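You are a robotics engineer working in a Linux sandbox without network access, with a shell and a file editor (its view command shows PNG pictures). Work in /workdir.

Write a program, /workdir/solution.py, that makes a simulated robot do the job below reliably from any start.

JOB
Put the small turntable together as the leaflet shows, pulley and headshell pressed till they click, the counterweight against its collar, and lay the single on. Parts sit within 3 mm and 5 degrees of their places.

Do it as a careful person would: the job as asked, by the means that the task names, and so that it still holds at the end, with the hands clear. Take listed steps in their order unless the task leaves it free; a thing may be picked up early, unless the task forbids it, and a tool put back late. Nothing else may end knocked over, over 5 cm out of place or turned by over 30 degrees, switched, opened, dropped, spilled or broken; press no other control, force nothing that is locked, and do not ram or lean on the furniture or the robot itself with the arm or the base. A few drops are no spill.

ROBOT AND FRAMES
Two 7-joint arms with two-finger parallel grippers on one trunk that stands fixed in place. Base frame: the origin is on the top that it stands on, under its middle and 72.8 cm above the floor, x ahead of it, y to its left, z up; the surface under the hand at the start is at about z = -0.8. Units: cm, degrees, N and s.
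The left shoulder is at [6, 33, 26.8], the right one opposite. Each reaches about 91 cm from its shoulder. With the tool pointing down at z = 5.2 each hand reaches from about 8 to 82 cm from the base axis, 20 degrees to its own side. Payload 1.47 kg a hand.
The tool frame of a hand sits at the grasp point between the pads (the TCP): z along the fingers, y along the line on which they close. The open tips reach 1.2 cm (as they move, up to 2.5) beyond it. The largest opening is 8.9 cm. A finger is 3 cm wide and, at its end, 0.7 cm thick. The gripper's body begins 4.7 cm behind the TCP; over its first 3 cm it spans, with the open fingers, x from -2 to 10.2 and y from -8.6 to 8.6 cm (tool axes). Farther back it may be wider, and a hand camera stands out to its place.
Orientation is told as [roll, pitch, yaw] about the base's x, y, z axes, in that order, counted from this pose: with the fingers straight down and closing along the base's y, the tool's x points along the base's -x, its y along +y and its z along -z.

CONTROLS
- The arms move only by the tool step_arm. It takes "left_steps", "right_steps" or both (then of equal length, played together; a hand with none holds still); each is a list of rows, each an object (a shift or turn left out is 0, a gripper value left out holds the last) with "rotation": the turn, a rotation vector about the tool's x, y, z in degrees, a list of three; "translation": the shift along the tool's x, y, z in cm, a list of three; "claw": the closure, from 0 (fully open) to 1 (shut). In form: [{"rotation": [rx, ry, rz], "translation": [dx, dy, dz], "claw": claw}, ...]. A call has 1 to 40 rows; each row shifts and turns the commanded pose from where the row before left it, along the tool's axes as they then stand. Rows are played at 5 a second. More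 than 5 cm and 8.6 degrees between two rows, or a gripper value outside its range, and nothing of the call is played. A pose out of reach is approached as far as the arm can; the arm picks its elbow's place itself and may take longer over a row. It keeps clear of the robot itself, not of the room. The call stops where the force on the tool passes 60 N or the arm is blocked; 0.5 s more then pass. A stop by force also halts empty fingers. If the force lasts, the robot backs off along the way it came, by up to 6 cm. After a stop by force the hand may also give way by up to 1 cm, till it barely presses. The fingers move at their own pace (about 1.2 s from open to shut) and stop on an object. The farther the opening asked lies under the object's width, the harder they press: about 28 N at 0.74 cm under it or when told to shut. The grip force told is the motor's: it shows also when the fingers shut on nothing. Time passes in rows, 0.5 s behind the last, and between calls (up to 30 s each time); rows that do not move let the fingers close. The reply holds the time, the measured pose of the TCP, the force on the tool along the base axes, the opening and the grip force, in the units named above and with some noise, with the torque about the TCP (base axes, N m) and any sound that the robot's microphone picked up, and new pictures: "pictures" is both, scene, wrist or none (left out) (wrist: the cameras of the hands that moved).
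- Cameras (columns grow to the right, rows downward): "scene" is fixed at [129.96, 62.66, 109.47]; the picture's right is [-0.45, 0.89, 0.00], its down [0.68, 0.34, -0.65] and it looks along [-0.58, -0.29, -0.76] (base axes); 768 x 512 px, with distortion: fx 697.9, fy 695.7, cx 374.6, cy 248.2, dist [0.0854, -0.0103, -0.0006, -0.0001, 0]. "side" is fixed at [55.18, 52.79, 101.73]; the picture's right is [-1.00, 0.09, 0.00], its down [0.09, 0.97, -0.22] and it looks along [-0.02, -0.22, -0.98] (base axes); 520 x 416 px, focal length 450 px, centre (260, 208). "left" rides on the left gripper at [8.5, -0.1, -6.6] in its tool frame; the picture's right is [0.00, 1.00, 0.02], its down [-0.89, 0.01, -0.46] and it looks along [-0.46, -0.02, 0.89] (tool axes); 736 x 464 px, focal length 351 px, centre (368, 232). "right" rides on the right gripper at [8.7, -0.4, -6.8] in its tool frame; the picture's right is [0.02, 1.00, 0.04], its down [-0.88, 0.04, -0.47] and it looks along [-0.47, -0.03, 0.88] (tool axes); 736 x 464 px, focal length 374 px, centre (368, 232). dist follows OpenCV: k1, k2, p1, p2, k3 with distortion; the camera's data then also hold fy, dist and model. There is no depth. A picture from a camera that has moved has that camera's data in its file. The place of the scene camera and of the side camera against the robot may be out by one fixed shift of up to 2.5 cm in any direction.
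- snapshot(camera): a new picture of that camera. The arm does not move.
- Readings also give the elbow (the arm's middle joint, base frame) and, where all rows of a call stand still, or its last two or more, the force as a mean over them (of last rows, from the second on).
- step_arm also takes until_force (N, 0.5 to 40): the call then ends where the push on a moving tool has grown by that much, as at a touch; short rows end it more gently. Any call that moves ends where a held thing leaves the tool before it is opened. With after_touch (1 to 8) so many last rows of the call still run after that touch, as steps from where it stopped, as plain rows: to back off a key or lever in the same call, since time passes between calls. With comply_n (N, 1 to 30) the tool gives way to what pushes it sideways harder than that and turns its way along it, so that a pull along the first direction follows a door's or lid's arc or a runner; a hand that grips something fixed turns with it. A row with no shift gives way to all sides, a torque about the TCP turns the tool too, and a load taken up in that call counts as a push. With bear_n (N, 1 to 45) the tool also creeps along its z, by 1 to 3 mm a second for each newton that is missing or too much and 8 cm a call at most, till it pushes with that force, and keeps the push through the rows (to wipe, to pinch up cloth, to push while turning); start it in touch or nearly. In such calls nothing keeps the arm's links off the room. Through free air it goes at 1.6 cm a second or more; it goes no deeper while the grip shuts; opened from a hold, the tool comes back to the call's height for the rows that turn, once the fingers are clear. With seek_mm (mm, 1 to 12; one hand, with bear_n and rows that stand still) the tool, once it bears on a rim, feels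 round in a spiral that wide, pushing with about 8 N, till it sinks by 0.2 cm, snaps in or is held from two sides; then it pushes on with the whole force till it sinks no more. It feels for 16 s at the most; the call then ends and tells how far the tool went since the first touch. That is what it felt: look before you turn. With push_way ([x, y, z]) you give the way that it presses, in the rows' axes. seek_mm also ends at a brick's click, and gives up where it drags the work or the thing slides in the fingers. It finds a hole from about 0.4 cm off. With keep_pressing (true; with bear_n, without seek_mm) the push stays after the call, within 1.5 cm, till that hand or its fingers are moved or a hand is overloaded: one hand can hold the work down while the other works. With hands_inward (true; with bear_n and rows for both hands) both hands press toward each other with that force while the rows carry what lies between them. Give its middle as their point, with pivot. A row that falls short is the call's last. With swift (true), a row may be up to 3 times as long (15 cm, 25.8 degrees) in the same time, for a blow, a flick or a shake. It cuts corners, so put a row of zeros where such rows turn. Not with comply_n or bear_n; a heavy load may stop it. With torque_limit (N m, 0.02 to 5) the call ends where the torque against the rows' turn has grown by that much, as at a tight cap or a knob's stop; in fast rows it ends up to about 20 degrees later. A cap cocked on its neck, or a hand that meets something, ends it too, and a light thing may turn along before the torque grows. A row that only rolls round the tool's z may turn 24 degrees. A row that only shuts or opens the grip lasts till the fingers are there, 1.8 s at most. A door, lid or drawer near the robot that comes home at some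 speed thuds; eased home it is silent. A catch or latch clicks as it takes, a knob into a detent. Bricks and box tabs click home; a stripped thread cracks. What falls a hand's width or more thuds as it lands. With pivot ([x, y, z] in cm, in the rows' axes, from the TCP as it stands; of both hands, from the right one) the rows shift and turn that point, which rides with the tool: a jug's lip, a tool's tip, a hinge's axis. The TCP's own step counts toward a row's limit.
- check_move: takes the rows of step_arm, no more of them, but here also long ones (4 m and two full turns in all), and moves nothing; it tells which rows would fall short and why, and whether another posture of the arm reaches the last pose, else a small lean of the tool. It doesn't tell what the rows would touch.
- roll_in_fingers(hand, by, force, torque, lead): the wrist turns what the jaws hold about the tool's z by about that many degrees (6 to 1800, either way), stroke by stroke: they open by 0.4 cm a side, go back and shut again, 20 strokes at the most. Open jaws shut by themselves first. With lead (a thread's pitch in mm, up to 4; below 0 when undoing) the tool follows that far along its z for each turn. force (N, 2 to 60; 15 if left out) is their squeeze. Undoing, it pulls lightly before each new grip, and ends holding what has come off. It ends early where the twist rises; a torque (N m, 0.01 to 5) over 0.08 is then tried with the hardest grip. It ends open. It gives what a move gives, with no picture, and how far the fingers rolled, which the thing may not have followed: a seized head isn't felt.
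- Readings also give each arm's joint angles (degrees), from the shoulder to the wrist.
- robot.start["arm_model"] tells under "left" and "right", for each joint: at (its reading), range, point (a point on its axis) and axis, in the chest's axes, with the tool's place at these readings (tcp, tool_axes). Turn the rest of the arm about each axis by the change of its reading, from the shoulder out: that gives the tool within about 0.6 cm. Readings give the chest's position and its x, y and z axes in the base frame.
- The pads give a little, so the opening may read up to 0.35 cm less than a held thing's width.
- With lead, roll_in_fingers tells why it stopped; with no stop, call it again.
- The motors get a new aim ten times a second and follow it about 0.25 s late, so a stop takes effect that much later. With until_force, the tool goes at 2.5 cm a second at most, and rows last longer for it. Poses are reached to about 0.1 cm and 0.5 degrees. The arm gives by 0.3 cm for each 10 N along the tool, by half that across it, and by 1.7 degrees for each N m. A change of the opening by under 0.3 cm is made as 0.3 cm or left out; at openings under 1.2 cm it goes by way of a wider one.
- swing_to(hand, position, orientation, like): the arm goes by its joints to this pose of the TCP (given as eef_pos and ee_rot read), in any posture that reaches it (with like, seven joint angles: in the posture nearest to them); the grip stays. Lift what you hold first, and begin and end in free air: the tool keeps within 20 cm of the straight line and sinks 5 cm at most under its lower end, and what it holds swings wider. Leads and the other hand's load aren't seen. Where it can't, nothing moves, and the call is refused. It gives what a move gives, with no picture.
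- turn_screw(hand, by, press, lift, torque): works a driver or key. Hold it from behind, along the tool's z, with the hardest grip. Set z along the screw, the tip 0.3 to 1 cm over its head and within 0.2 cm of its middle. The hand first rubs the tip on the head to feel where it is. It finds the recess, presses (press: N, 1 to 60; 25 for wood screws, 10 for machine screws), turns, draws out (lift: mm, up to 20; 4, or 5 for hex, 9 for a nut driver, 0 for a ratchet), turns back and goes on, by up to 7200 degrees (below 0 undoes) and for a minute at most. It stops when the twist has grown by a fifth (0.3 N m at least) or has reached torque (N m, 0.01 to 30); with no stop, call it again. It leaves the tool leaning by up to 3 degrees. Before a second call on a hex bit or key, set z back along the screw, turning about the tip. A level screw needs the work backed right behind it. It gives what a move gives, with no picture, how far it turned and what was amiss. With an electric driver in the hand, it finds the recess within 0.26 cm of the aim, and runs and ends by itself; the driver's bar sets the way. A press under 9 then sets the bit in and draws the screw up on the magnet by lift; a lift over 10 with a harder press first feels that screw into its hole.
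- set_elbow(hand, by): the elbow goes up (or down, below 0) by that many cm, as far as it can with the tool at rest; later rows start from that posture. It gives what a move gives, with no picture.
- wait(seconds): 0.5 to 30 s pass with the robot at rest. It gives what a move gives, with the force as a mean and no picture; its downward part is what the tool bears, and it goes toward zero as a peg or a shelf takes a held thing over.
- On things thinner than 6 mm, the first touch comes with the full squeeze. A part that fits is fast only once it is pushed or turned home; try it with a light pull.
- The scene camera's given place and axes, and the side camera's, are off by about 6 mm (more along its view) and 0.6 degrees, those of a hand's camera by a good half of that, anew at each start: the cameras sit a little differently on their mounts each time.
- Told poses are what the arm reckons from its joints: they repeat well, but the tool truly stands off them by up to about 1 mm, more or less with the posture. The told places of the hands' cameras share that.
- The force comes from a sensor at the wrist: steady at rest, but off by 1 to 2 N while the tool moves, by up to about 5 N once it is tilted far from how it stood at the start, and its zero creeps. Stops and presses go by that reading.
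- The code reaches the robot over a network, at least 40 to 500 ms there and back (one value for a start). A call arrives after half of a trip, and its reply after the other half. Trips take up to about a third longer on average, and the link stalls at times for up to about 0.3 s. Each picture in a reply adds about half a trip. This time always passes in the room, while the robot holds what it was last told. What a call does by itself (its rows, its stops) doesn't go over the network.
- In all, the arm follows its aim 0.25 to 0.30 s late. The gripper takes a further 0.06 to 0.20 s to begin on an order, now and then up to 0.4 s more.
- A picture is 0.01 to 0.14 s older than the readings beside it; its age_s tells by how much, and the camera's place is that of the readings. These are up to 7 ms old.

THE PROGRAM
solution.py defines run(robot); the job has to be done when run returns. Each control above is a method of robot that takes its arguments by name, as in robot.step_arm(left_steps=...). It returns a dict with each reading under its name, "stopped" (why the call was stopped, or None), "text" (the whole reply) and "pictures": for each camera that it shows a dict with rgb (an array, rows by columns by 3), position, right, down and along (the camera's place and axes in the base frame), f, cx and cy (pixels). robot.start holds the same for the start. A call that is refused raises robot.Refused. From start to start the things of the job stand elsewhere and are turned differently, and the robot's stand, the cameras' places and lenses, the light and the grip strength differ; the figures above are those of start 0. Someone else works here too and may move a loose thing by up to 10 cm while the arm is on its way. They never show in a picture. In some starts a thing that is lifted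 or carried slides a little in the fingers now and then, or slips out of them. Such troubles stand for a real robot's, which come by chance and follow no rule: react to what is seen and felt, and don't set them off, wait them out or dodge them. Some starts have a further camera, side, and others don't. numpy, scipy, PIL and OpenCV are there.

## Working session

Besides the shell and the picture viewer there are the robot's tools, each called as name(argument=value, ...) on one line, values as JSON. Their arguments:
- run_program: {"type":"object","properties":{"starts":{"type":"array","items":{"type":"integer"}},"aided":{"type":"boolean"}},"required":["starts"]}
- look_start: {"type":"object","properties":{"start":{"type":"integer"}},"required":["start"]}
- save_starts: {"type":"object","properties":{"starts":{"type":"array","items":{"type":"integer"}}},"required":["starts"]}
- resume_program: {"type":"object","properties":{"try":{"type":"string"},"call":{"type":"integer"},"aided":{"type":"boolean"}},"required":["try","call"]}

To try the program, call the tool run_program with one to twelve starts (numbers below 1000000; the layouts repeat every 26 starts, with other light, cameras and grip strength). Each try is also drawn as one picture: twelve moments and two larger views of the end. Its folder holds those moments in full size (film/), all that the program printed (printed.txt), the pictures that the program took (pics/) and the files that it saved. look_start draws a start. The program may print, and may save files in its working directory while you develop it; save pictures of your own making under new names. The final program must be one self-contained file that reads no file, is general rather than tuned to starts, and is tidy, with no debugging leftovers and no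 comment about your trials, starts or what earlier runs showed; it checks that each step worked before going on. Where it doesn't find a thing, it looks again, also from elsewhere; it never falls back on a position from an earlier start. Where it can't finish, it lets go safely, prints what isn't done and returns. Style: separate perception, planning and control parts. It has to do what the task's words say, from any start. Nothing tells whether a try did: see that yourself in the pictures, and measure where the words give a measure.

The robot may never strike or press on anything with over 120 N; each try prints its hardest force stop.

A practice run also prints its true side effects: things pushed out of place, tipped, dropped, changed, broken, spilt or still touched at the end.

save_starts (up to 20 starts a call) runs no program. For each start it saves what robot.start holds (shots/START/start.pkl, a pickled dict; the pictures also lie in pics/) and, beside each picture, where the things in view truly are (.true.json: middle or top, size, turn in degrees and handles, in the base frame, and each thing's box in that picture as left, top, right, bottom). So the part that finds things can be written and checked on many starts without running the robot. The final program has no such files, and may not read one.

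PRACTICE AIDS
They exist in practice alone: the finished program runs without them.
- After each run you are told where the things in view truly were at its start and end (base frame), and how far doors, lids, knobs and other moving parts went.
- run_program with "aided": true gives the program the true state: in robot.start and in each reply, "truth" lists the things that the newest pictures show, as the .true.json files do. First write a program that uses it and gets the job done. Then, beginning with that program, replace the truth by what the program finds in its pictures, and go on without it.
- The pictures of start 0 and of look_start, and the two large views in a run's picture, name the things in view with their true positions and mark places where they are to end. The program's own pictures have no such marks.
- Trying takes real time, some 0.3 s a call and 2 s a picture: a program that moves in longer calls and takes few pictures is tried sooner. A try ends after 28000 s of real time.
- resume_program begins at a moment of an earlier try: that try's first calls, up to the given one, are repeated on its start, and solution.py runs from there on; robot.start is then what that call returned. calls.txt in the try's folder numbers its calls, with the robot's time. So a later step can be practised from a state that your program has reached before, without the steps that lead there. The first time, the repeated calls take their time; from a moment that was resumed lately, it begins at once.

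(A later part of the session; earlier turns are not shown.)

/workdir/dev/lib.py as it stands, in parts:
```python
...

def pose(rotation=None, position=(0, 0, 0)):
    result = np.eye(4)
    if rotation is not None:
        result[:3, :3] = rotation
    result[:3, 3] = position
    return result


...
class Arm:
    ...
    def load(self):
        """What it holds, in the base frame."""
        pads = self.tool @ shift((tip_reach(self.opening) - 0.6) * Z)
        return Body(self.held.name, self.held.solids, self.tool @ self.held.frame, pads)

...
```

View /workdir/runs/073_start562/film.png

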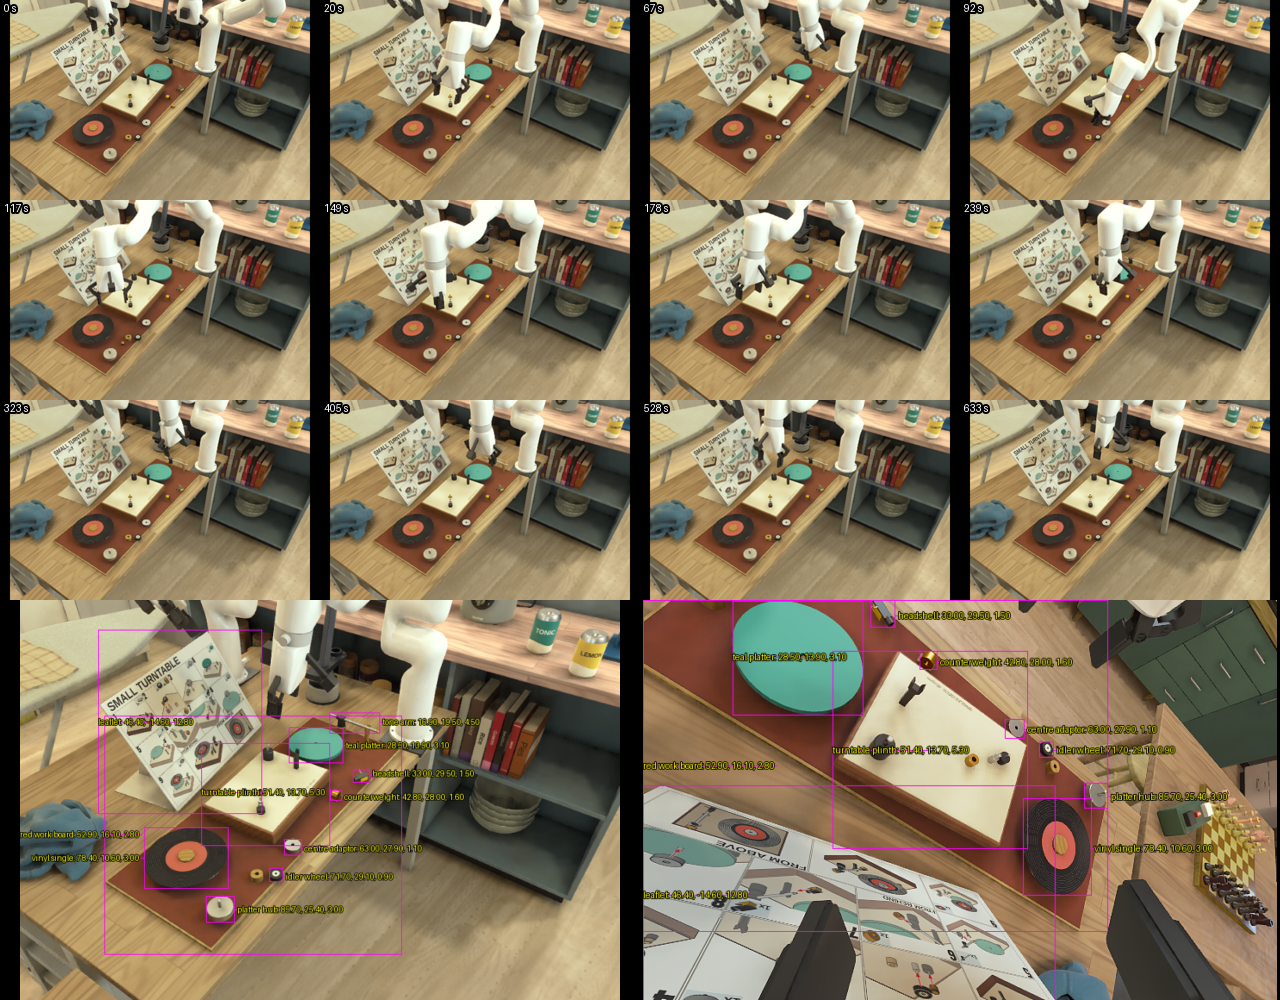

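```bash
cd /workdir && cat > /tmp/c.py <<'E'
import cv2,json,glob,numpy as np
def crops(run,ids,P):
    out=[]
    for f in ids:
        j=json.load(open(f.replace('.png','.json')));im=cv2.imread(f);d=np.array(P)-j['position'];z=d@j['along']
        u,v=j['cx']+j['f']*(d@j['right'])/z,j['cy']+j['f']*(d@j['down'])/z
        if z<0 or not(0<u<im.shape[1] and 0<v<im.shape[0]): continue
        r=int(j['f']*1.6/z);c=cv2.resize(cv2.getRectSubPix(im,(2*r,2*r),(float(u),float(v))),(140,140),interpolation=cv2.INTER_CUBIC)
        cv2.putText(c,f[-12:-9],(2,12),0,.45,(0,255,255));out.append(c)
    return np.hstack(out[:9]+[np.zeros((140,140,3),np.uint8)]*(9-len(out[:9])))
L=lambda r:sorted(glob.glob(f'runs/{r}/pics/*left.png'))
cv2.imwrite('/tmp/m.png',np.vstack([crops(0,L('073_start562')[2:12],(45.7,32.7,.2)),crops(0,L('073_start550')[2:17],(61,37.3,1.2))]))
E
python3 /tmp/c.py; sed -n '/^def confirmed/,/^def [a-z]/p' src/3*.py; grep -n "^def " src/32_parts.py | tr '\n' ' '
```

```text
def confirmed(body, views, known, freedom=FREE):
    """The loose part fitted anew near its pose; None if the views do not show it there."""
    body = squared(best_fit(body, views, freedom, known)[0], views, known)
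    body = right_way_round(body, views)
    return body if belief(body, views, known) > LIKELY else None


def rim_contrast(disc, views):
4:def edge_maps(view): 24:def floor_under(points, bodies): 32:def ramp(value, none, full): 36:def likeness(paint, rgb, deck): 53:def in_sight(view, points, border=3): 58:def likely_spots(name, views, known, centre, reach, count): 83:def slide_over(body, views, reach): 101:def nearest_views(views, point, count=4): 106:def core(body, index=0): 112:def colours_of(body, view, others=(), index=0): 122:def belief(body, views, others): 134:def lowest(body): 138:def laid(name, rotation, spot, floor): 144:def attitudes(tilts, step=15, axis=Y): 159:def squared(body, views, known): 172:def right_way_round(body, views): 187:def rests(body, known): 194:def likeliest(guesses, views, known, count): 209:def find_small_part(name, views, known, centre, reach): 227:def tube_sightings(view, size): 238:def find_tone_arm(name, views, known, centre, reach): 
```

View /tmp/m.png

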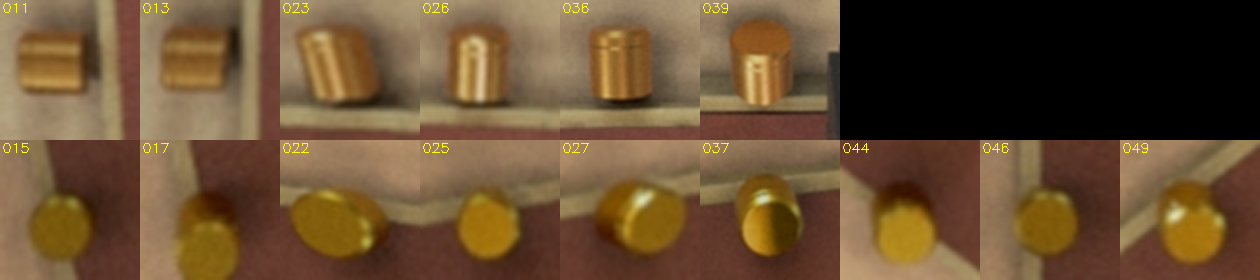

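```bash
cd /workdir && cmp solution.py dev/solution_073.py && wc -l solution.py src/*.py && ls runs | tail -20 && cat runs/073_start562/printed.txt && sed -n 1,70p runs/073_start562/calls.txt | cut -c1-200
```

```text
  2725 solution.py
   100 src/00_head.py
   191 src/10_solids.py
   194 src/12_models.py
   286 src/20_vision.py
    64 src/30_search.py
   257 src/32_parts.py
    93 src/34_layout.py
   207 src/40_kinematics.py
    65 src/42_views.py
   201 src/45_grasps.py
   256 src/47_handling.py
   188 src/60_arm.py
   200 src/70_cell.py
   423 src/80_job.py
  5450 total
069_start502
069_start505
069_start508
069_start511
069_start516
070_start516
071_start511
072_start508
073_start547
073_start548
073_start550
073_start551
073_start553
073_start554
073_start556
073_start557
073_start559
073_start560
073_start562
073_start563
pulley: it is not where it was
pulley: it is not to be seen
pulley: it is not to be seen
pulley: it is not to be seen
pulley: it is not to be seen
pulley: it is not to be seen
pulley: it is not to be seen
pulley: it is not to be seen
pulley: it is not to be seen
Not fitted: pulley, idler, hub, platter, tone arm, counterweight, headshell, adaptor, single.
1 0.2 s snapshot
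2 0.6 s snapshot
3 1.0 s snapshot
4 4.2 s step_arm
5 6.3 s swing_to
6 13.3 s step_arm
7 13.6 s snapshot
8 15.7 s step_arm
9 16.0 s snapshot
10 17.9 s step_arm
11 18.1 s snapshot
12 20.3 s step_arm
13 20.5 s snapshot
14 23.9 s step_arm
15 25.4 s swing_to
16 27.7 s step_arm
17 28.0 s snapshot
18 30.2 s step_arm
19 30.4 s snapshot
20 32.8 s step_arm
21 33.1 s snapshot
22 35.2 s step_arm
23 35.5 s snapshot
24 66.6 s swing_to
25 66.9 s snapshot
26 71.1 s step_arm
27 73.3 s step_arm
28 73.6 s snapshot
29 75.1 s step_arm
30 77.2 s step_arm
31 77.4 s snapshot
32 78.6 s step_arm
33 81.4 s step_arm
34 83.2 s step_arm
35 84.5 s step_arm
36 86.7 s step_arm
37 92.3 s step_arm
38 94.1 s swing_to
39 96.0 s step_arm
40 97.3 s swing_to
41 98.9 s step_arm
42 101.8 s step_arm
43 103.3 s step_arm
44 105.4 s step_arm
45 108.5 s step_arm
46 110.0 s swing_to
47 112.1 s step_arm
48 114.0 s step_arm
49 114.3 s snapshot
50 116.8 s step_arm
51 118.2 s swing_to
52 119.7 s step_arm
53 120.0 s snapshot
54 123.2 s step_arm
55 123.4 s snapshot
56 131.7 s step_arm
57 135.6 s step_arm
58 135.8 s snapshot
59 137.4 s step_arm
60 139.2 s step_arm
61 139.5 s snapshot
62 142.8 s step_arm
63 145.6 s wait
64 145.9 s snapshot
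65 148.9 s step_arm
66 150.3 s swing_to
67 152.2 s step_arm
68 152.5 s snapshot
69 155.2 s step_arm
70 155.5 s snapshot
```

```bash
cd /workdir && cat src/47_handling.py
```

```text
def slant_cost(tool):
    return (angle_between(tool[:3, 2], -Z) / 60) ** 2


def plan_placing(chain, obstacles, scene, fitting, held, width):
    """How to spin the part, held at a pose in the tool, in its seat, and what that costs."""

    def effort(spin):
        path = [fitting.tool_at(scene, spin, held, gap) for gap in (fitting.travel + 1, 1, 0)]
        path.append(path[-1] @ shift(-4 * Z))
        crowds_right_arm = max(path[0][1, 2], 0) if fitting.needs_steadying else 0
        return pose_cost(chain, obstacles, path, width + fitting.slack) + 12 * crowds_right_arm

    return cheapest([(slant_cost(fitting.tool_at(scene, spin, held, 0)), spin)
                     for spin in fitting.spins], effort)


def seat_in_reach(chain, obstacles, scene, fitting):
    return any(plan_placing(chain, obstacles, scene, fitting, inverse(grasp.tool), grasp.width)[1]
               < np.inf for grasp in fitting.grasps)


def twins(fitting, part):
    """The part in all the frames in which it looks the same."""
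    frame = part.frame
    if part.is_round:
        frame = frame @ turn(Z, heading(frame[2, :3]))
    flips = [turn(X, 180, part.solids[0].frame[:3, 3])] if fitting.reversible else []
    return [part.at(frame @ flip @ spin) for flip in [pose(), *flips] for spin in fitting.spins]


def sinking(obstacles, part):
    """How much higher the part may lie than it seems to, as it seems sunk into its support."""
    return np.clip(0.05 - obstacles.gaps(carry(part.frame, skin(part.solids)), 1).min(), 0, 0.25)


def repetition_cost(tool, tried):
    """Grows the more a tool pose is like those already tried."""
    return 2.5 * sum(max(1 - distance / 4 - angle / 120, 0)
                     for distance, angle in (separation(tool, other) for other in tried))


def grasp_cost(chain, obstacles, part, grasp):
    """How awkward it is to take the part so."""
    rise = shift(sinking(obstacles, part) * Z)
    path = [rise @ tool for tool in grasp.path(part)]
    crowding = obstacles.crowding(hand_skin(grasp.width), path[-1:])
    if crowding == np.inf:
        return np.inf
    path.append(grasp.lifted(path[-1]))
    return crowding / 3 + pose_cost(chain, obstacles, path, grasp.opening)


def plan_picking(chain, obstacles, scene, fitting, tried):
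    """The twin of the part and the grasp that serve best both to take it and to fit it.

    It prefers to take a part that fits either way round as the board lays it out.
    """

    def dislike(part, grasp):
        tool = part.frame @ grasp.tool
        reversal = fitting.reversible and part.up @ scene["board"].frame[:3, 1] > 0
        return grasp.cost + slant_cost(tool) + repetition_cost(tool, tried) + 4 * reversal

    @lru_cache(maxsize=None)
    def placing_cost(grasp):
        return plan_placing(chain, obstacles, scene, fitting, inverse(grasp.tool), grasp.width)[1]

    def effort(option):
        cost = grasp_cost(chain, obstacles, *option)
        return cost if cost == np.inf else cost + placing_cost(option[1])

    options = product(twins(fitting, scene[fitting.name]), fitting.grasps)
    return cheapest([(dislike(*option), option) for option in options], effort)[0]


def free_spots(board, known):
    """The few places on the board that have most room round them."""

    def clutter(spot):
        points = level_grid(spot, 6, 1).reshape(-1, 3)
        raised = floor_under(points, known)[0] > spot[2] + 0.2
        return (raised @ np.exp(-np.linalg.norm(points - spot, axis=1) / 2)
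                + np.linalg.norm(spot - board.position) / 50)

    return sorted(carry(board.frame, list(product(range(-24, 25, 4), (4, 8, 11), [0]))),
                  key=clutter)[:4]


def crosswise_pinches(fitting, part):
    """Pinches about a level line across a small part: a change of lean then turns it over.

    Those on a wheel's two faces serve only to fetch it out of a tight place.
    """
    middle, across, width = part.middle, Y, fitting.grasps[0].width
    if part.name == "headshell":
        middle, across, width = carry(part.frame, HEADSHELL_NOSE / 2 * X), X, HEADSHELL_NOSE
    spans = [(twin.frame[:3, :3] @ across, width) for twin in twins(fitting, part)]
    if part.name not in ("headshell", "hub"):
        spans.append((part.up, 2 * part.solids[0].half[2]))
    ways = {(round(heading(line) + side) % 360, span) for line, span in spans
            if abs(line[2]) < 0.2 for side in (90, 270)}
    floors = {max(lowest(part) + 0.12, middle[2] - depth) for depth in (1.1, 3)}
    grasps = [pinch(middle, side, lean, span, floor, aside).dearer(abs(aside))
              for (side, span), floor in product(ways, floors)
              for lean, aside in product((-55, -35, -15, 0, 12, 22), (-1.1, 0, 0.8))]
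    return [grasp for grasp in grasps
            if carry(inverse(grasp.tool), middle)[2] < tip_reach(grasp.width) - 0.2]


def with_displaced(grasps, part):
    """The grasps, and the same rolled round a part that lies on its rim, else higher up on it."""
    moves = []
    if part.is_round and abs(part.up[2]) < 0.9:
        moves = [turn(part.up, roll, part.middle) for roll in (-40, -20, 20, 40)]
    elif part.is_round and part.solids[0].half[2] > 0.6:
        moves = [shift(0.55 * Z)]
    return [*grasps, *(grasp.dearer(2, tool=move @ grasp.tool)
                       for grasp, move in product(grasps, moves))]


def tube_pinches(part):
    """Pinches across the tone arm's tube or stub: a roll about the tube then stands it up."""
    along, grasps = part.frame[:3, 0], []
    for place, side, roll, depth in product((-3.3, 3, 5.5, 8), (0, 180), range(-30, 31, 15),
                                            (0.7, 0.4)):
        point = carry(part.frame, TUBE + place * X)
        grasp = pinch(point, heading(along) + side, 0, 0.75, point[2] - depth)
        grasps.append(grasp.dearer(abs(place - 3) / 5, tool=turn(along, roll, point) @ grasp.tool))
    return grasps


def turning_means(fitting, part):
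    """Grasps of a part that lies amiss, and tilts of the hand with which it may be laid down."""
    if part.name == "tone arm":
        grasps, leans, rolls = tube_pinches(part), (-20, 0, 20), range(-60, 61, 15)
    else:
        grasps = with_displaced(crosswise_pinches(fitting, part), part)
        leans, rolls = (-60, -45, -20, 0, 11, 22), [0]
    grasps = [replace(grasp, tool=inverse(part.frame) @ grasp.tool) for grasp in grasps]
    return (with_narrow(grasps),
            [turn(X, roll) @ tool_pose(ORIGIN, 0, lean) for lean, roll in product(leans, rolls)])


def plan_turning(chain, obstacles, scene, fitting, tried):
    """A grasp of a part that lies amiss, and a tool pose that lays it down better, in the open."""
    part = scene[fitting.name]
    grasps, tilts = turning_means(fitting, part)
    spots = free_spots(scene["board"], scene.others(part.name))

    def laying(grasp, tilt, spot=ORIGIN, side=0):
        tool = turn(Z, side) @ tilts[tilt]
        turned = part.at(tool @ inverse(grasp.tool))
        bottom = min(lowest(turned), carry(tool, hand_skin(grasp.opening))[:, 2].min())
        move = shift(spot - (*turned.middle[:2], bottom - 0.3))
        return move @ tool, turned.at(move @ turned.frame)

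    def shortcoming(grasp, tilt):
        tool, turned = laying(grasp, tilt)
        amiss = abs(angle_between(turned.up, Z) - angle_between(fitting.seat[:3, 2], Z))
        return (grasp.cost + repetition_cost(part.frame @ grasp.tool, tried)
                + slant_cost(tool) / 2 + amiss / 3 + 8 * lowest(turned))

    def awkwardness(grasp, tool, turned):
        crowding = obstacles.crowding(skin(part.solids), [shift(0.5 * Z) @ turned.frame])
        return crowding + pose_cost(chain, obstacles, [tool, tool @ shift(-4 * Z)], grasp.opening)

    @lru_cache(maxsize=None)
    def place(grasp, tilt):
        return cheapest([(rank, laying(grasp, tilt, spot, side)) for rank, spot in enumerate(spots)
                         for side in range(0, 360, 30)], lambda pair: awkwardness(grasp, *pair))

    def effort(option):
        cost = grasp_cost(chain, obstacles, part, option[0])
        return cost if cost == np.inf else (cost + place(*option)[1]) / 4

    options = [min(((shortcoming(grasp, tilt), (grasp, tilt)) for tilt in range(len(tilts))),
                   key=lambda pair: pair[0]) for grasp in grasps]
    best, _ = cheapest(options, effort)
    return best and (best[0], place(*best)[0][0])


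def fingertip_poses(point):
    """Tool poses with shut fingertips at a point, each with the cost of its lean."""
    return [((lean / 25) ** 2,
             shift(point) @ turn(toward(way), lean) @ tool_pose(tip_reach(0) * Z, side))
            for side in range(0, 360, 30)
            for lean, way in [(0, 0), *product((15, 33), range(0, 360, 45))]]


def plan_slewing(chain, obstacles, scene, fitting):
    """A way for shut fingertips to draw a leaning disc's low side round its stand, to the back."""
    disc, stand = scene[fitting.name], scene["board"].frame @ STANDS[fitting.name]
    downhill = np.cross(np.cross(Z, disc.up), disc.up)
    offset = (disc.middle - stand[:3, 3]) * (1, 1, 0)
    if np.linalg.norm(downhill) < 0.08 or np.linalg.norm(offset) > disc.extent:
        return None
    foot = disc.middle + (disc.extent - 2) * unit(downhill) + Z / 2
    sense = np.sign(wrapped(heading(-stand[:3, 1]) - heading(downhill)))
    inward = -max(np.linalg.norm(offset) - 2, 0) * unit(offset)
    options = [(cost + 150 / angle,
                [turn(Z, sense * angle * share, stand[:3, 3]) @ shift(inward * share) @ tool
                 for share in np.linspace(0, 1, 5)])
               for angle in (35, 70) for cost, tool in fingertip_poses(foot)]
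    return cheapest(options, lambda path: max(-5 * path[0][:3, 0] @ unit(downhill), 0) + pose_cost(
        chain, obstacles, [shift(3 * Z) @ path[0], *path, shift(3 * Z) @ path[-1]], 0))[0]


def plan_upright(chain, obstacles, tool, point):
    """A pose, turned as little from the tool's as is easy, with shut fingertips at a point."""
    options = [((swing / 90) ** 2,
                tool_pose(point + tip_reach(0) * Z, heading(tool[:3, 0]) + swing))
               for swing in range(-180, 180, 20)]
    return cheapest(options, lambda goal: pose_cost(chain, obstacles, [goal], 0))[0]


def plan_pressing(chain, obstacles, tool, scene, fitting):
    """A pose in which the fingers press a part: downward with their tips, else with their edge."""
    point, way = carry(fitting.seated(scene).frame, fitting.push.point), fitting.direction(scene)
    if fitting.goes_down:
        return plan_upright(chain, obstacles, tool, point)

    def effort(goal):
        path = [shift(8 * Z - 2 * way) @ goal, goal, shift(0.7 * way) @ goal]
        return pose_cost(chain, obstacles, path, fitting.push.opening)

    options = [(swing / 45 + (roll / 15) ** 2,
                shift(point) @ turn(way, roll) @ tool_pose(tip_reach(0) * Z, heading(way) + swing))
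               for swing, roll in product((0, 180), range(-40, 41, 10))]
    return cheapest(options, effort)[0]


def plan_steadying(chain, obstacles, plinth, other_arm):
    """A pose in which shut fingers bear on the deck, with the arm well clear of the other one.

    Near the tone arm is best, as a push along it then has little leverage to turn the plinth.
    """

    def effort(tool):
        path = [tool @ shift(-back * Z) for back in (1.5, 4, 7)]
        cost = pose_cost(chain, obstacles, path, 0)
        if cost == np.inf:
            return cost
        joints = chain.posture(path[0])
        links = np.concatenate([np.linspace(*link, 8) for goal in path
                                for link in chain.links(chain.solve(goal, joints))])
        room = min(obstacles.gaps(links, 20).min() - chain.LINK_RADIUS,
                   *(other_arm.distance(carry(goal, hand_skin(0))).min() for goal in path))
        return cost + 20 / room ** 2 if room > 1 else np.inf

    spots = [(x, side * y, DECK) for x, y in ((-9, 8), (-4, 8.8), (2.5, 8), (5, 7.5))
             for side in (-1, 1)]
    return cheapest([(cost + ((ARM_POST[0] - spot[0]) / 10) ** 4, tool) for spot in spots
                     for cost, tool in fingertip_poses(carry(plinth.frame, spot))], effort)[0]
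```

```bash
cd /workdir && cat src/80_job.py
```

```text
# ======================================================================================
# Control: the job
# ======================================================================================


class Step:
    """Takes one part, fits it and checks that it sits."""

    NEAR_ENOUGH, TOUCHING = 0.25, 0.1
    # How far a part may have shifted and turned in the fingers.
    STEADY = (0.1, 0.05, 0.05, 0.05, 0.1, 0.1)
    PINCH_SLIDING = (0.5, 0.05, 0.3, 1, 6, 3)
    DISC_SLIDING = (1, 0, 1, 4, 0, 2)
    # How far it may lie off its seat once it is let go.
    SETTLING = (0.25, 0.25, 0.25, 1, 1, 2)

    def __init__(self, bench, fitting):
        self.bench, self.arm, self.scene = bench, bench.arm, bench.scene
        self.fitting, self.name = fitting, fitting.name
        self.spin, self.earlier_clicks, self.pressed = pose(), np.inf, False
        self.taken_at, self.as_it_lay, self.goes_in_grip = None, None, 0
        self.puzzling_views, self.grips_tried = [], []

    @property
    def clicked(self):
        return self.fitting.clicks and self.bench.clicks > self.earlier_clicks

    def attempt(self, number):
        """One go at the step, from whatever state the last one left."""
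        if number or self.name not in self.scene:
            self.take_stock(number)
        if not self.sits() and not self.wants_pressing():
            if not self.arm.held:
                self.take()
            if not self.engaged(self.arm.load()):
                self.offer()
            self.push_home()
            self.let_go()
        if self.wants_pressing():
            self.press_on()
        need(self.sits(), "it does not sit")
        if self.scene[self.name].is_round or self.clicked:
            self.scene.put(self.fitting.seated(self.scene))
        self.scene.assembled.append(self.name)

    def take_stock(self, number):
        self.bench.back_off()
        self.bench.relocate_assembly()
        self.goes_in_grip += 1
        if self.arm.held and self.goes_in_grip > 1:
            self.put_back()
        if not self.arm.held:
            views, self.puzzling_views = self.puzzling_views, []
            self.bench.search(self.name, number, views)

    def give_up(self, number):
        if self.arm.held and number == 0:
            self.put_back()
        elif self.arm.held:
            self.bench.set_down()
        self.bench.back_off()

    def still_sits(self, views):
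        """Whether a later look at the fitted part finds nothing amiss."""
        part, support = wide_fit(self.scene[self.name], views, self.SETTLING, self.scene.others())
        self.scene.put(part)
        return support > 0.3 and self.sits()

    def sits(self):
        """Whether the part is known to be in its seat, and has clicked if it should."""
        if self.name not in self.scene:
            return False
        part, seated = self.scene[self.name], self.fitting.seated(self.scene)
        if self.fitting.clicks:
            return self.clicked and self.engaged(part)
        to_go, aside = self.fitting.shortfall(self.scene, part)
        if not self.engaged(part) or max(to_go, aside) > self.NEAR_ENOUGH:
            return False
        askew = min(separation(twin.frame, seated.frame)[1] for twin in twins(self.fitting, part))
        if part.is_round:
            askew = min(angle_between(twin.up, seated.up) for twin in twins(self.fitting, part))
        return askew < 3 + 6 / part.extent ** 2

    def wants_pressing(self):
        """Whether the part is on its pin and has only to be pressed home."""
        fitting, scene = self.fitting, self.scene
        if not (fitting.push and self.name in scene and self.engaged(scene[self.name])):
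            return False
        if fitting.clicks:
            return not self.clicked
        return not self.pressed and fitting.shortfall(scene, scene[self.name])[0] > self.TOUCHING

    def engaged(self, part):
        """Whether the part is in line with its seat and already some way onto its pin."""
        to_go, aside = self.fitting.shortfall(self.scene, part)
        swing = angle_between(part.frame[:3, 0], self.fitting.seated(self.scene).frame[:3, 0])
        return (aside < 0.5 and -0.5 < to_go < self.fitting.travel - 0.3
                and (part.is_round or swing * part.extent < 22))

    def track_part(self, views):
        expected = self.scene[self.name]
        part = confirmed(expected, views, self.scene.others(), (1, 1, 0.2, 3, 3, 10))
        if not part or edge_support(part, views[-1:], self.scene.others()) < 0.3:
            self.puzzling_views = views[-1:]
            raise Setback("it is not where it was")
        self.scene.put(part)
        need(part.up @ expected.up > 0, "it lies the other way round")
        return part

    def look_closely(self, tool, part):
        arm = self.arm
        self.bench.travel(plan_close_look(arm.chain, arm.camera, self.bench.obstacles(),
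                                          arm.riders(), tool, part))
        return arm.look()

    def take(self):
        """Picks the part up so that it can be fitted, turning it over first where need be."""
        for _ in range(3):
            situation = self.arm.chain, self.bench.obstacles(self.name), self.scene, self.fitting
            plan = plan_picking(*situation, self.grips_tried)
            if plan:
                return self.pick(*plan)
            need(seat_in_reach(*situation), "its seat is out of reach")
            if self.fitting.is_disc:
                self.slew(need(plan_slewing(*situation), "there is no way to grasp it"))
            else:
                plan = plan_turning(*situation, self.grips_tried)
                self.turn_over(*need(plan, "there is no way to grasp it"))
            self.bench.search(self.name, 0)
        raise Setback("it will not lie right")

    def turn_over(self, grasp, goal):
        self.pick(self.scene[self.name], grasp)
        self.bench.travel(shift(2 * Z) @ goal)
        self.scene.last_seen[self.name] = self.arm.load().middle
        self.bench.set_down()
        self.arm.move(self.arm.aim @ shift(-4 * Z), pace=1)

    def slew(self, path):
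        arm = self.arm
        arm.open_to(0)
        self.bench.travel(shift(3 * Z) @ path[0])
        arm.tare()
        arm.feel(shift(-Z) @ path[0], force=3, pace=0.2)
        sunk = shift((arm.aim[2, 3] - path[0][2, 3] - 0.15) * Z)
        arm.feel(*(sunk @ tool for tool in path), force=8, pace=0.3)
        arm.move(shift(3.5 * Z) @ arm.aim, pace=0.5)

    def pick(self, part, grasp):
        arm, bench = self.arm, self.bench
        self.scene.put(part)
        self.grips_tried.append(part.frame @ grasp.tool)
        arm.open_to(max(grasp.opening, 4))
        views = [self.look_closely(grasp.path(part)[1], part)]
        part = self.track_part(views)
        arm.open_to(grasp.opening)
        bench.travel(grasp.path(part)[0])
        part = self.track_part([*views, arm.look()])
        hover, *path = grasp.path(part)
        arm.settle(hover, hover[:3, 2], 0.06)
        if arm.feel(*path, force=7, pace=0.4):
            leeway = self.NEAR_ENOUGH + sinking(bench.obstacles(self.name), part)
            need(separation(arm.tool, path[-1])[0] < leeway, "the fingers met something")
            arm.move(shift(0.15 * Z) @ arm.aim)
        arm.grip(part, grasp)
        self.scene.forget(self.name)
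        self.taken_at, self.goes_in_grip = arm.aim, 0
        grounding = shift((self.scene["board"].position[2] - lowest(part)) * Z)
        self.as_it_lay = inverse(arm.tool) @ grounding @ part.frame
        from_seat = inverse(self.fitting.seated(self.scene).frame) @ part.frame
        self.spin = turn(Z, heading(from_seat[:3, 0]))
        if not self.engaged(part):
            arm.move(grasp.lifted(arm.aim), pace=1, spin=4)

    def put_back(self):
        """Lets go of the part: on its pin if it is on, else where it was taken from."""
        arm = self.arm
        if not self.engaged(arm.load()):
            self.bench.travel(shift(3 * Z) @ self.taken_at)
            arm.feel(self.taken_at, force=4, pace=0.2)
        self.scene.put(model(self.name, arm.load().frame))
        self.release()

    def release(self):
        arm = self.arm
        arm.open_to(arm.opening + self.fitting.slack)
        arm.move(arm.aim @ shift(-4 * Z), pace=1)

    def goal(self, gap):
        return self.fitting.tool_at(self.scene, self.spin, self.arm.held.frame, gap)

    def plan_spin(self):
        arm = self.arm
        spin, _ = plan_placing(arm.chain, self.bench.obstacles(), self.scene, self.fitting,
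                               arm.held.frame, arm.opening)
        self.spin = need(spin, "it cannot be fitted as it is held")

    def measure_load(self, view, freedom):
        """Fits the part in the fingers, as having stayed put unless it has plainly slid."""
        load, support = best_fit(self.arm.load(), [view], self.STEADY, self.scene.others())
        slid = wide_fit(self.arm.load(), [view], freedom, self.scene.others())
        if slid[1] > support + 0.08 or self.fitting.is_disc:
            load, support = slid
        need(support > 0.3, "it is not to be made out in the fingers")
        self.arm.correct_load(load)
        view.fingers = [*apart_from(load, view.fingers), load]

    def watch_assembly(self):
        """A view from the lookout, lined up with the assembly as the left hand knows it."""
        view, assembly = self.bench.watch(), self.scene.assembly()
        need(edge_support(assembly, [view], self.bench.loose(), 3) > 0.3,
             "the plinth is not where it was")
        calibrate_by_edges([view], [assembly], np.zeros(6), NEAR, self.bench.loose())
        return view

    def track_seat(self, views):
        """Fits the assembly, and the part's carrier within its play, to close views."""
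        self.bench.track_assembly(views)
        if self.fitting.carrier != "plinth":
            self.track_carrier(views, (0.1, 0.1, 0.1, 1, 1, 2))

    def track_carrier(self, views, play):
        name = self.fitting.carrier
        carrier, support = best_fit(self.scene[name], views, play, self.scene.others())
        need(support > 0.2, f"the {name} is not in its seat")
        self.scene.put(carrier)

    def offer(self):
        """Brings the part before its seat and lines the two up."""
        arm, bench, fitting, scene = self.arm, self.bench, self.fitting, self.scene
        self.earlier_clicks = bench.clicks
        self.plan_spin()
        if fitting.is_disc:
            view = self.watch_assembly()
            if in_sight(view, core(scene[fitting.carrier])).all():
                self.track_carrier([view], (0.1, 0.1, 0, 0, 0, 0))
            for gap in (fitting.travel + 3.5, fitting.travel + 0.8):
                bench.travel(self.goal(gap))
                self.measure_load(self.watch_assembly(), self.DISC_SLIDING)
        else:
            views = [self.look_closely(self.goal(0), model(self.name, fitting.seated(scene).frame))]
            self.measure_load(views[0], self.PINCH_SLIDING)
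            bench.track_assembly(views)
            bench.travel(self.goal(fitting.travel + 1))
            views.append(arm.look())
            self.measure_load(views[1], self.PINCH_SLIDING)
            self.track_seat(views)
        self.line_up()

    def line_up(self, offset=ORIGIN):
        self.arm.settle(shift(offset) @ self.goal(self.fitting.travel + 0.3),
                        self.fitting.direction(self.scene))

    def to_go(self):
        return (self.goal(0)[:3, 3] - self.arm.tool[:3, 3]) @ self.fitting.direction(self.scene)

    def advance(self):
        """Moves the part along its way till it touches or should be home."""
        way = self.fitting.direction(self.scene)
        self.arm.feel(shift((self.to_go() + 0.15) * way) @ self.arm.aim, force=4, pace=0.1)

    def disc_hangs(self):
        """Whether the lookout sees the disc higher than it should be by now."""
        disc, _ = wide_fit(self.arm.load(), [self.watch_assembly()], self.DISC_SLIDING,
                           self.scene.others())
        return (disc.position - (self.goal(0) @ self.arm.held.frame)[:3, 3])[2] > 0.4

    def lower_disc(self):
        """Lowers a disc over its pin, combing for it where need be. Tells whether it is on."""
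        for trial, aside in enumerate((0, 0, -0.3, 0.3)):
            if trial or self.fitting.snug:
                self.arm.comb(0.85, aside)
            self.advance()
            if not self.disc_hangs():
                return True
            self.arm.move(self.goal(self.fitting.travel + 0.8), pace=0.4)
            self.measure_load(self.watch_assembly(), self.DISC_SLIDING)
            self.line_up()
        return False

    def lower_part(self):
        """Lowers a small part, feeling for its seat where it catches. Tells whether it is on."""
        self.advance()
        for _ in range(2):
            if self.to_go() > 0.45:
                self.arm.seek(-Z)
                self.advance()
        if self.fitting.shortfall(self.scene, self.arm.load())[1] > self.NEAR_ENOUGH:
            self.bench.track_assembly([self.arm.look()])
        return self.engaged(self.arm.load())

    def reckoned_rise(self):
        """How much higher than it looks the seat is for a part freshly taken off the board."""
        if self.goes_in_grip or self.scene.overhang() > 4.5:
            return 0
        height = (self.goal(self.fitting.travel) @ self.as_it_lay - self.scene["board"].frame)[2, 3]
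        rise = self.fitting.height - height
        return rise if abs(rise) < 0.45 else 0

    def thread_part(self):
        """Slides a part onto the loose tone arm, trying again beside where it butts."""
        side, rise = np.cross(self.fitting.direction(self.scene), Z), self.reckoned_rise()
        for across, up in ((0, 0), (1, 0), (-1, 0), (0, -1), (0, 1),
                           (0, -2), (0, 2), (2, 0), (-2, 0)):
            self.line_up(0.11 * (across * side + up * Z) + rise * Z)
            self.advance()
            if self.engaged(self.arm.load()):
                return True
        return False

    def push_home(self):
        """Puts the part into its seat. What goes on sideways is pressed home in the grip."""
        arm, fitting, way = self.arm, self.fitting, self.fitting.direction(self.scene)
        arm.tare()
        slide_on = (self.lower_disc if fitting.is_disc else
                    self.lower_part if fitting.goes_down else self.thread_part)
        if self.engaged(arm.load()):
            self.advance()
        elif not slide_on():
            arm.move(self.goal(fitting.travel + 1), pace=0.5)
            raise Setback("it did not go on")
        if not fitting.goes_down and not self.clicked:
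            arm.press(way, 4, self.to_go() + 0.3)
            stiff = not self.clicked if fitting.clicks else self.to_go() > 0.2
            if stiff and self.pusher() is arm:
                with suppress(Setback), self.bench.plinth_held(arm, way):
                    arm.press(way, 25, max(self.to_go(), 0) + 0.6)
        arm.ease()

    def let_go(self):
        """Opens, draws back and looks where the part is."""
        self.scene.put(self.fitting.seated(self.scene))
        self.release()
        self.examine([self.watch_assembly() if self.fitting.is_disc else self.arm.look()])

    def examine(self, views):
        """Fits the part, which should be in its seat, to the views."""
        if not self.fitting.goes_down:
            self.track_seat(views)
        seated = self.fitting.seated(self.scene)
        part, support = wide_fit(seated, views, self.SETTLING, self.scene.others())
        self.scene.put(part)
        need(support > LIKELY, "it is not to be seen in its seat")

    def pusher(self):
        """The arm on whose side the push begins: it does not cross the one that steadies."""
        offset = self.fitting.seated(self.scene).middle - self.scene["plinth"].position
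        return self.bench.lookout if self.fitting.needs_steadying and offset[1] < 0 else self.arm

    def press_on(self):
        """Presses on the part with the fingertips till it clicks or meets its stop."""
        arm, bench, fitting = self.pusher(), self.bench, self.fitting
        way, self.pressed = fitting.direction(self.scene), True
        bench.recall(bench.partner(arm))
        goal = plan_pressing(arm.chain, bench.obstacles(self.name, arm=arm), arm.aim, self.scene,
                             fitting)
        before = shift(-2 * way) @ need(goal, "there is no way to press it")
        arm.open_to(fitting.push.opening)
        bench.travel(before, arm)
        arm.tare()
        arm.feel(shift(0.2 * way) @ goal, force=4, pace=0.2)
        try:
            if not self.clicked:
                with bench.plinth_held(arm, way) if fitting.needs_steadying else nullcontext():
                    arm.press(way, fitting.push.force, 0.6)
        finally:
            arm.move(arm.tool, before, pace=0.7)
        bench.recall(bench.lookout)
        if not fitting.clicks:
            self.examine([self.look_closely(goal, fitting.seated(self.scene))])


class Job:
    """Fits the parts in the leaflet's order and goes over the whole at the end."""

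    ATTEMPTS, ROUNDS = 9, 2
    IN_VIEW_AT_THE_END = ("tone arm", "counterweight", "headshell", "single")

    def __init__(self, bench):
        self.bench, self.scene = bench, bench.scene
        self.steps = [Step(bench, fitting) for fitting in FITTINGS]

    def persist(self, task, attempt, attempts=ATTEMPTS):
        """Repeats an attempt till it succeeds. Tells whether it did."""
        for number in range(attempts):
            try:
                attempt(number)
                return True
            except (Setback, self.bench.robot.Refused) as setback:
                print(f"{task}: {setback}")
        return False

    def open_steps(self):
        return [step for step in self.steps if step.name not in self.scene.assembled]

    def inspect(self, variation):
        """Looks at the turntable from three sides and reopens steps that came undone."""
        views = self.bench.look_around(carry(self.scene["plinth"].frame, (3, 0, 8)), variation)
        self.bench.track_assembly(views)
        for step in self.steps:
            if (step.name in self.IN_VIEW_AT_THE_END and step.name in self.scene.assembled
                    and not step.still_sits(views)):
                print(f"{step.name}: it has come out of its seat")
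                self.scene.assembled.remove(step.name)

    def assemble(self):
        for _ in range(self.ROUNDS):
            for step in self.open_steps():
                if not self.persist(step.name, step.attempt):
                    self.persist("letting go", step.give_up, 3)
                    break
            left_over = self.open_steps()
            self.persist("the last look", self.inspect, 3)
            if self.open_steps() == left_over:
                return


def run(robot):
    job = Job(Workbench(robot))
    if job.persist("finding the work", job.bench.find_work):
        job.assemble()
    missing = [step.name for step in job.open_steps()]
    print(f"Not fitted: {', '.join(missing)}." if missing else "The turntable is put together.")
```

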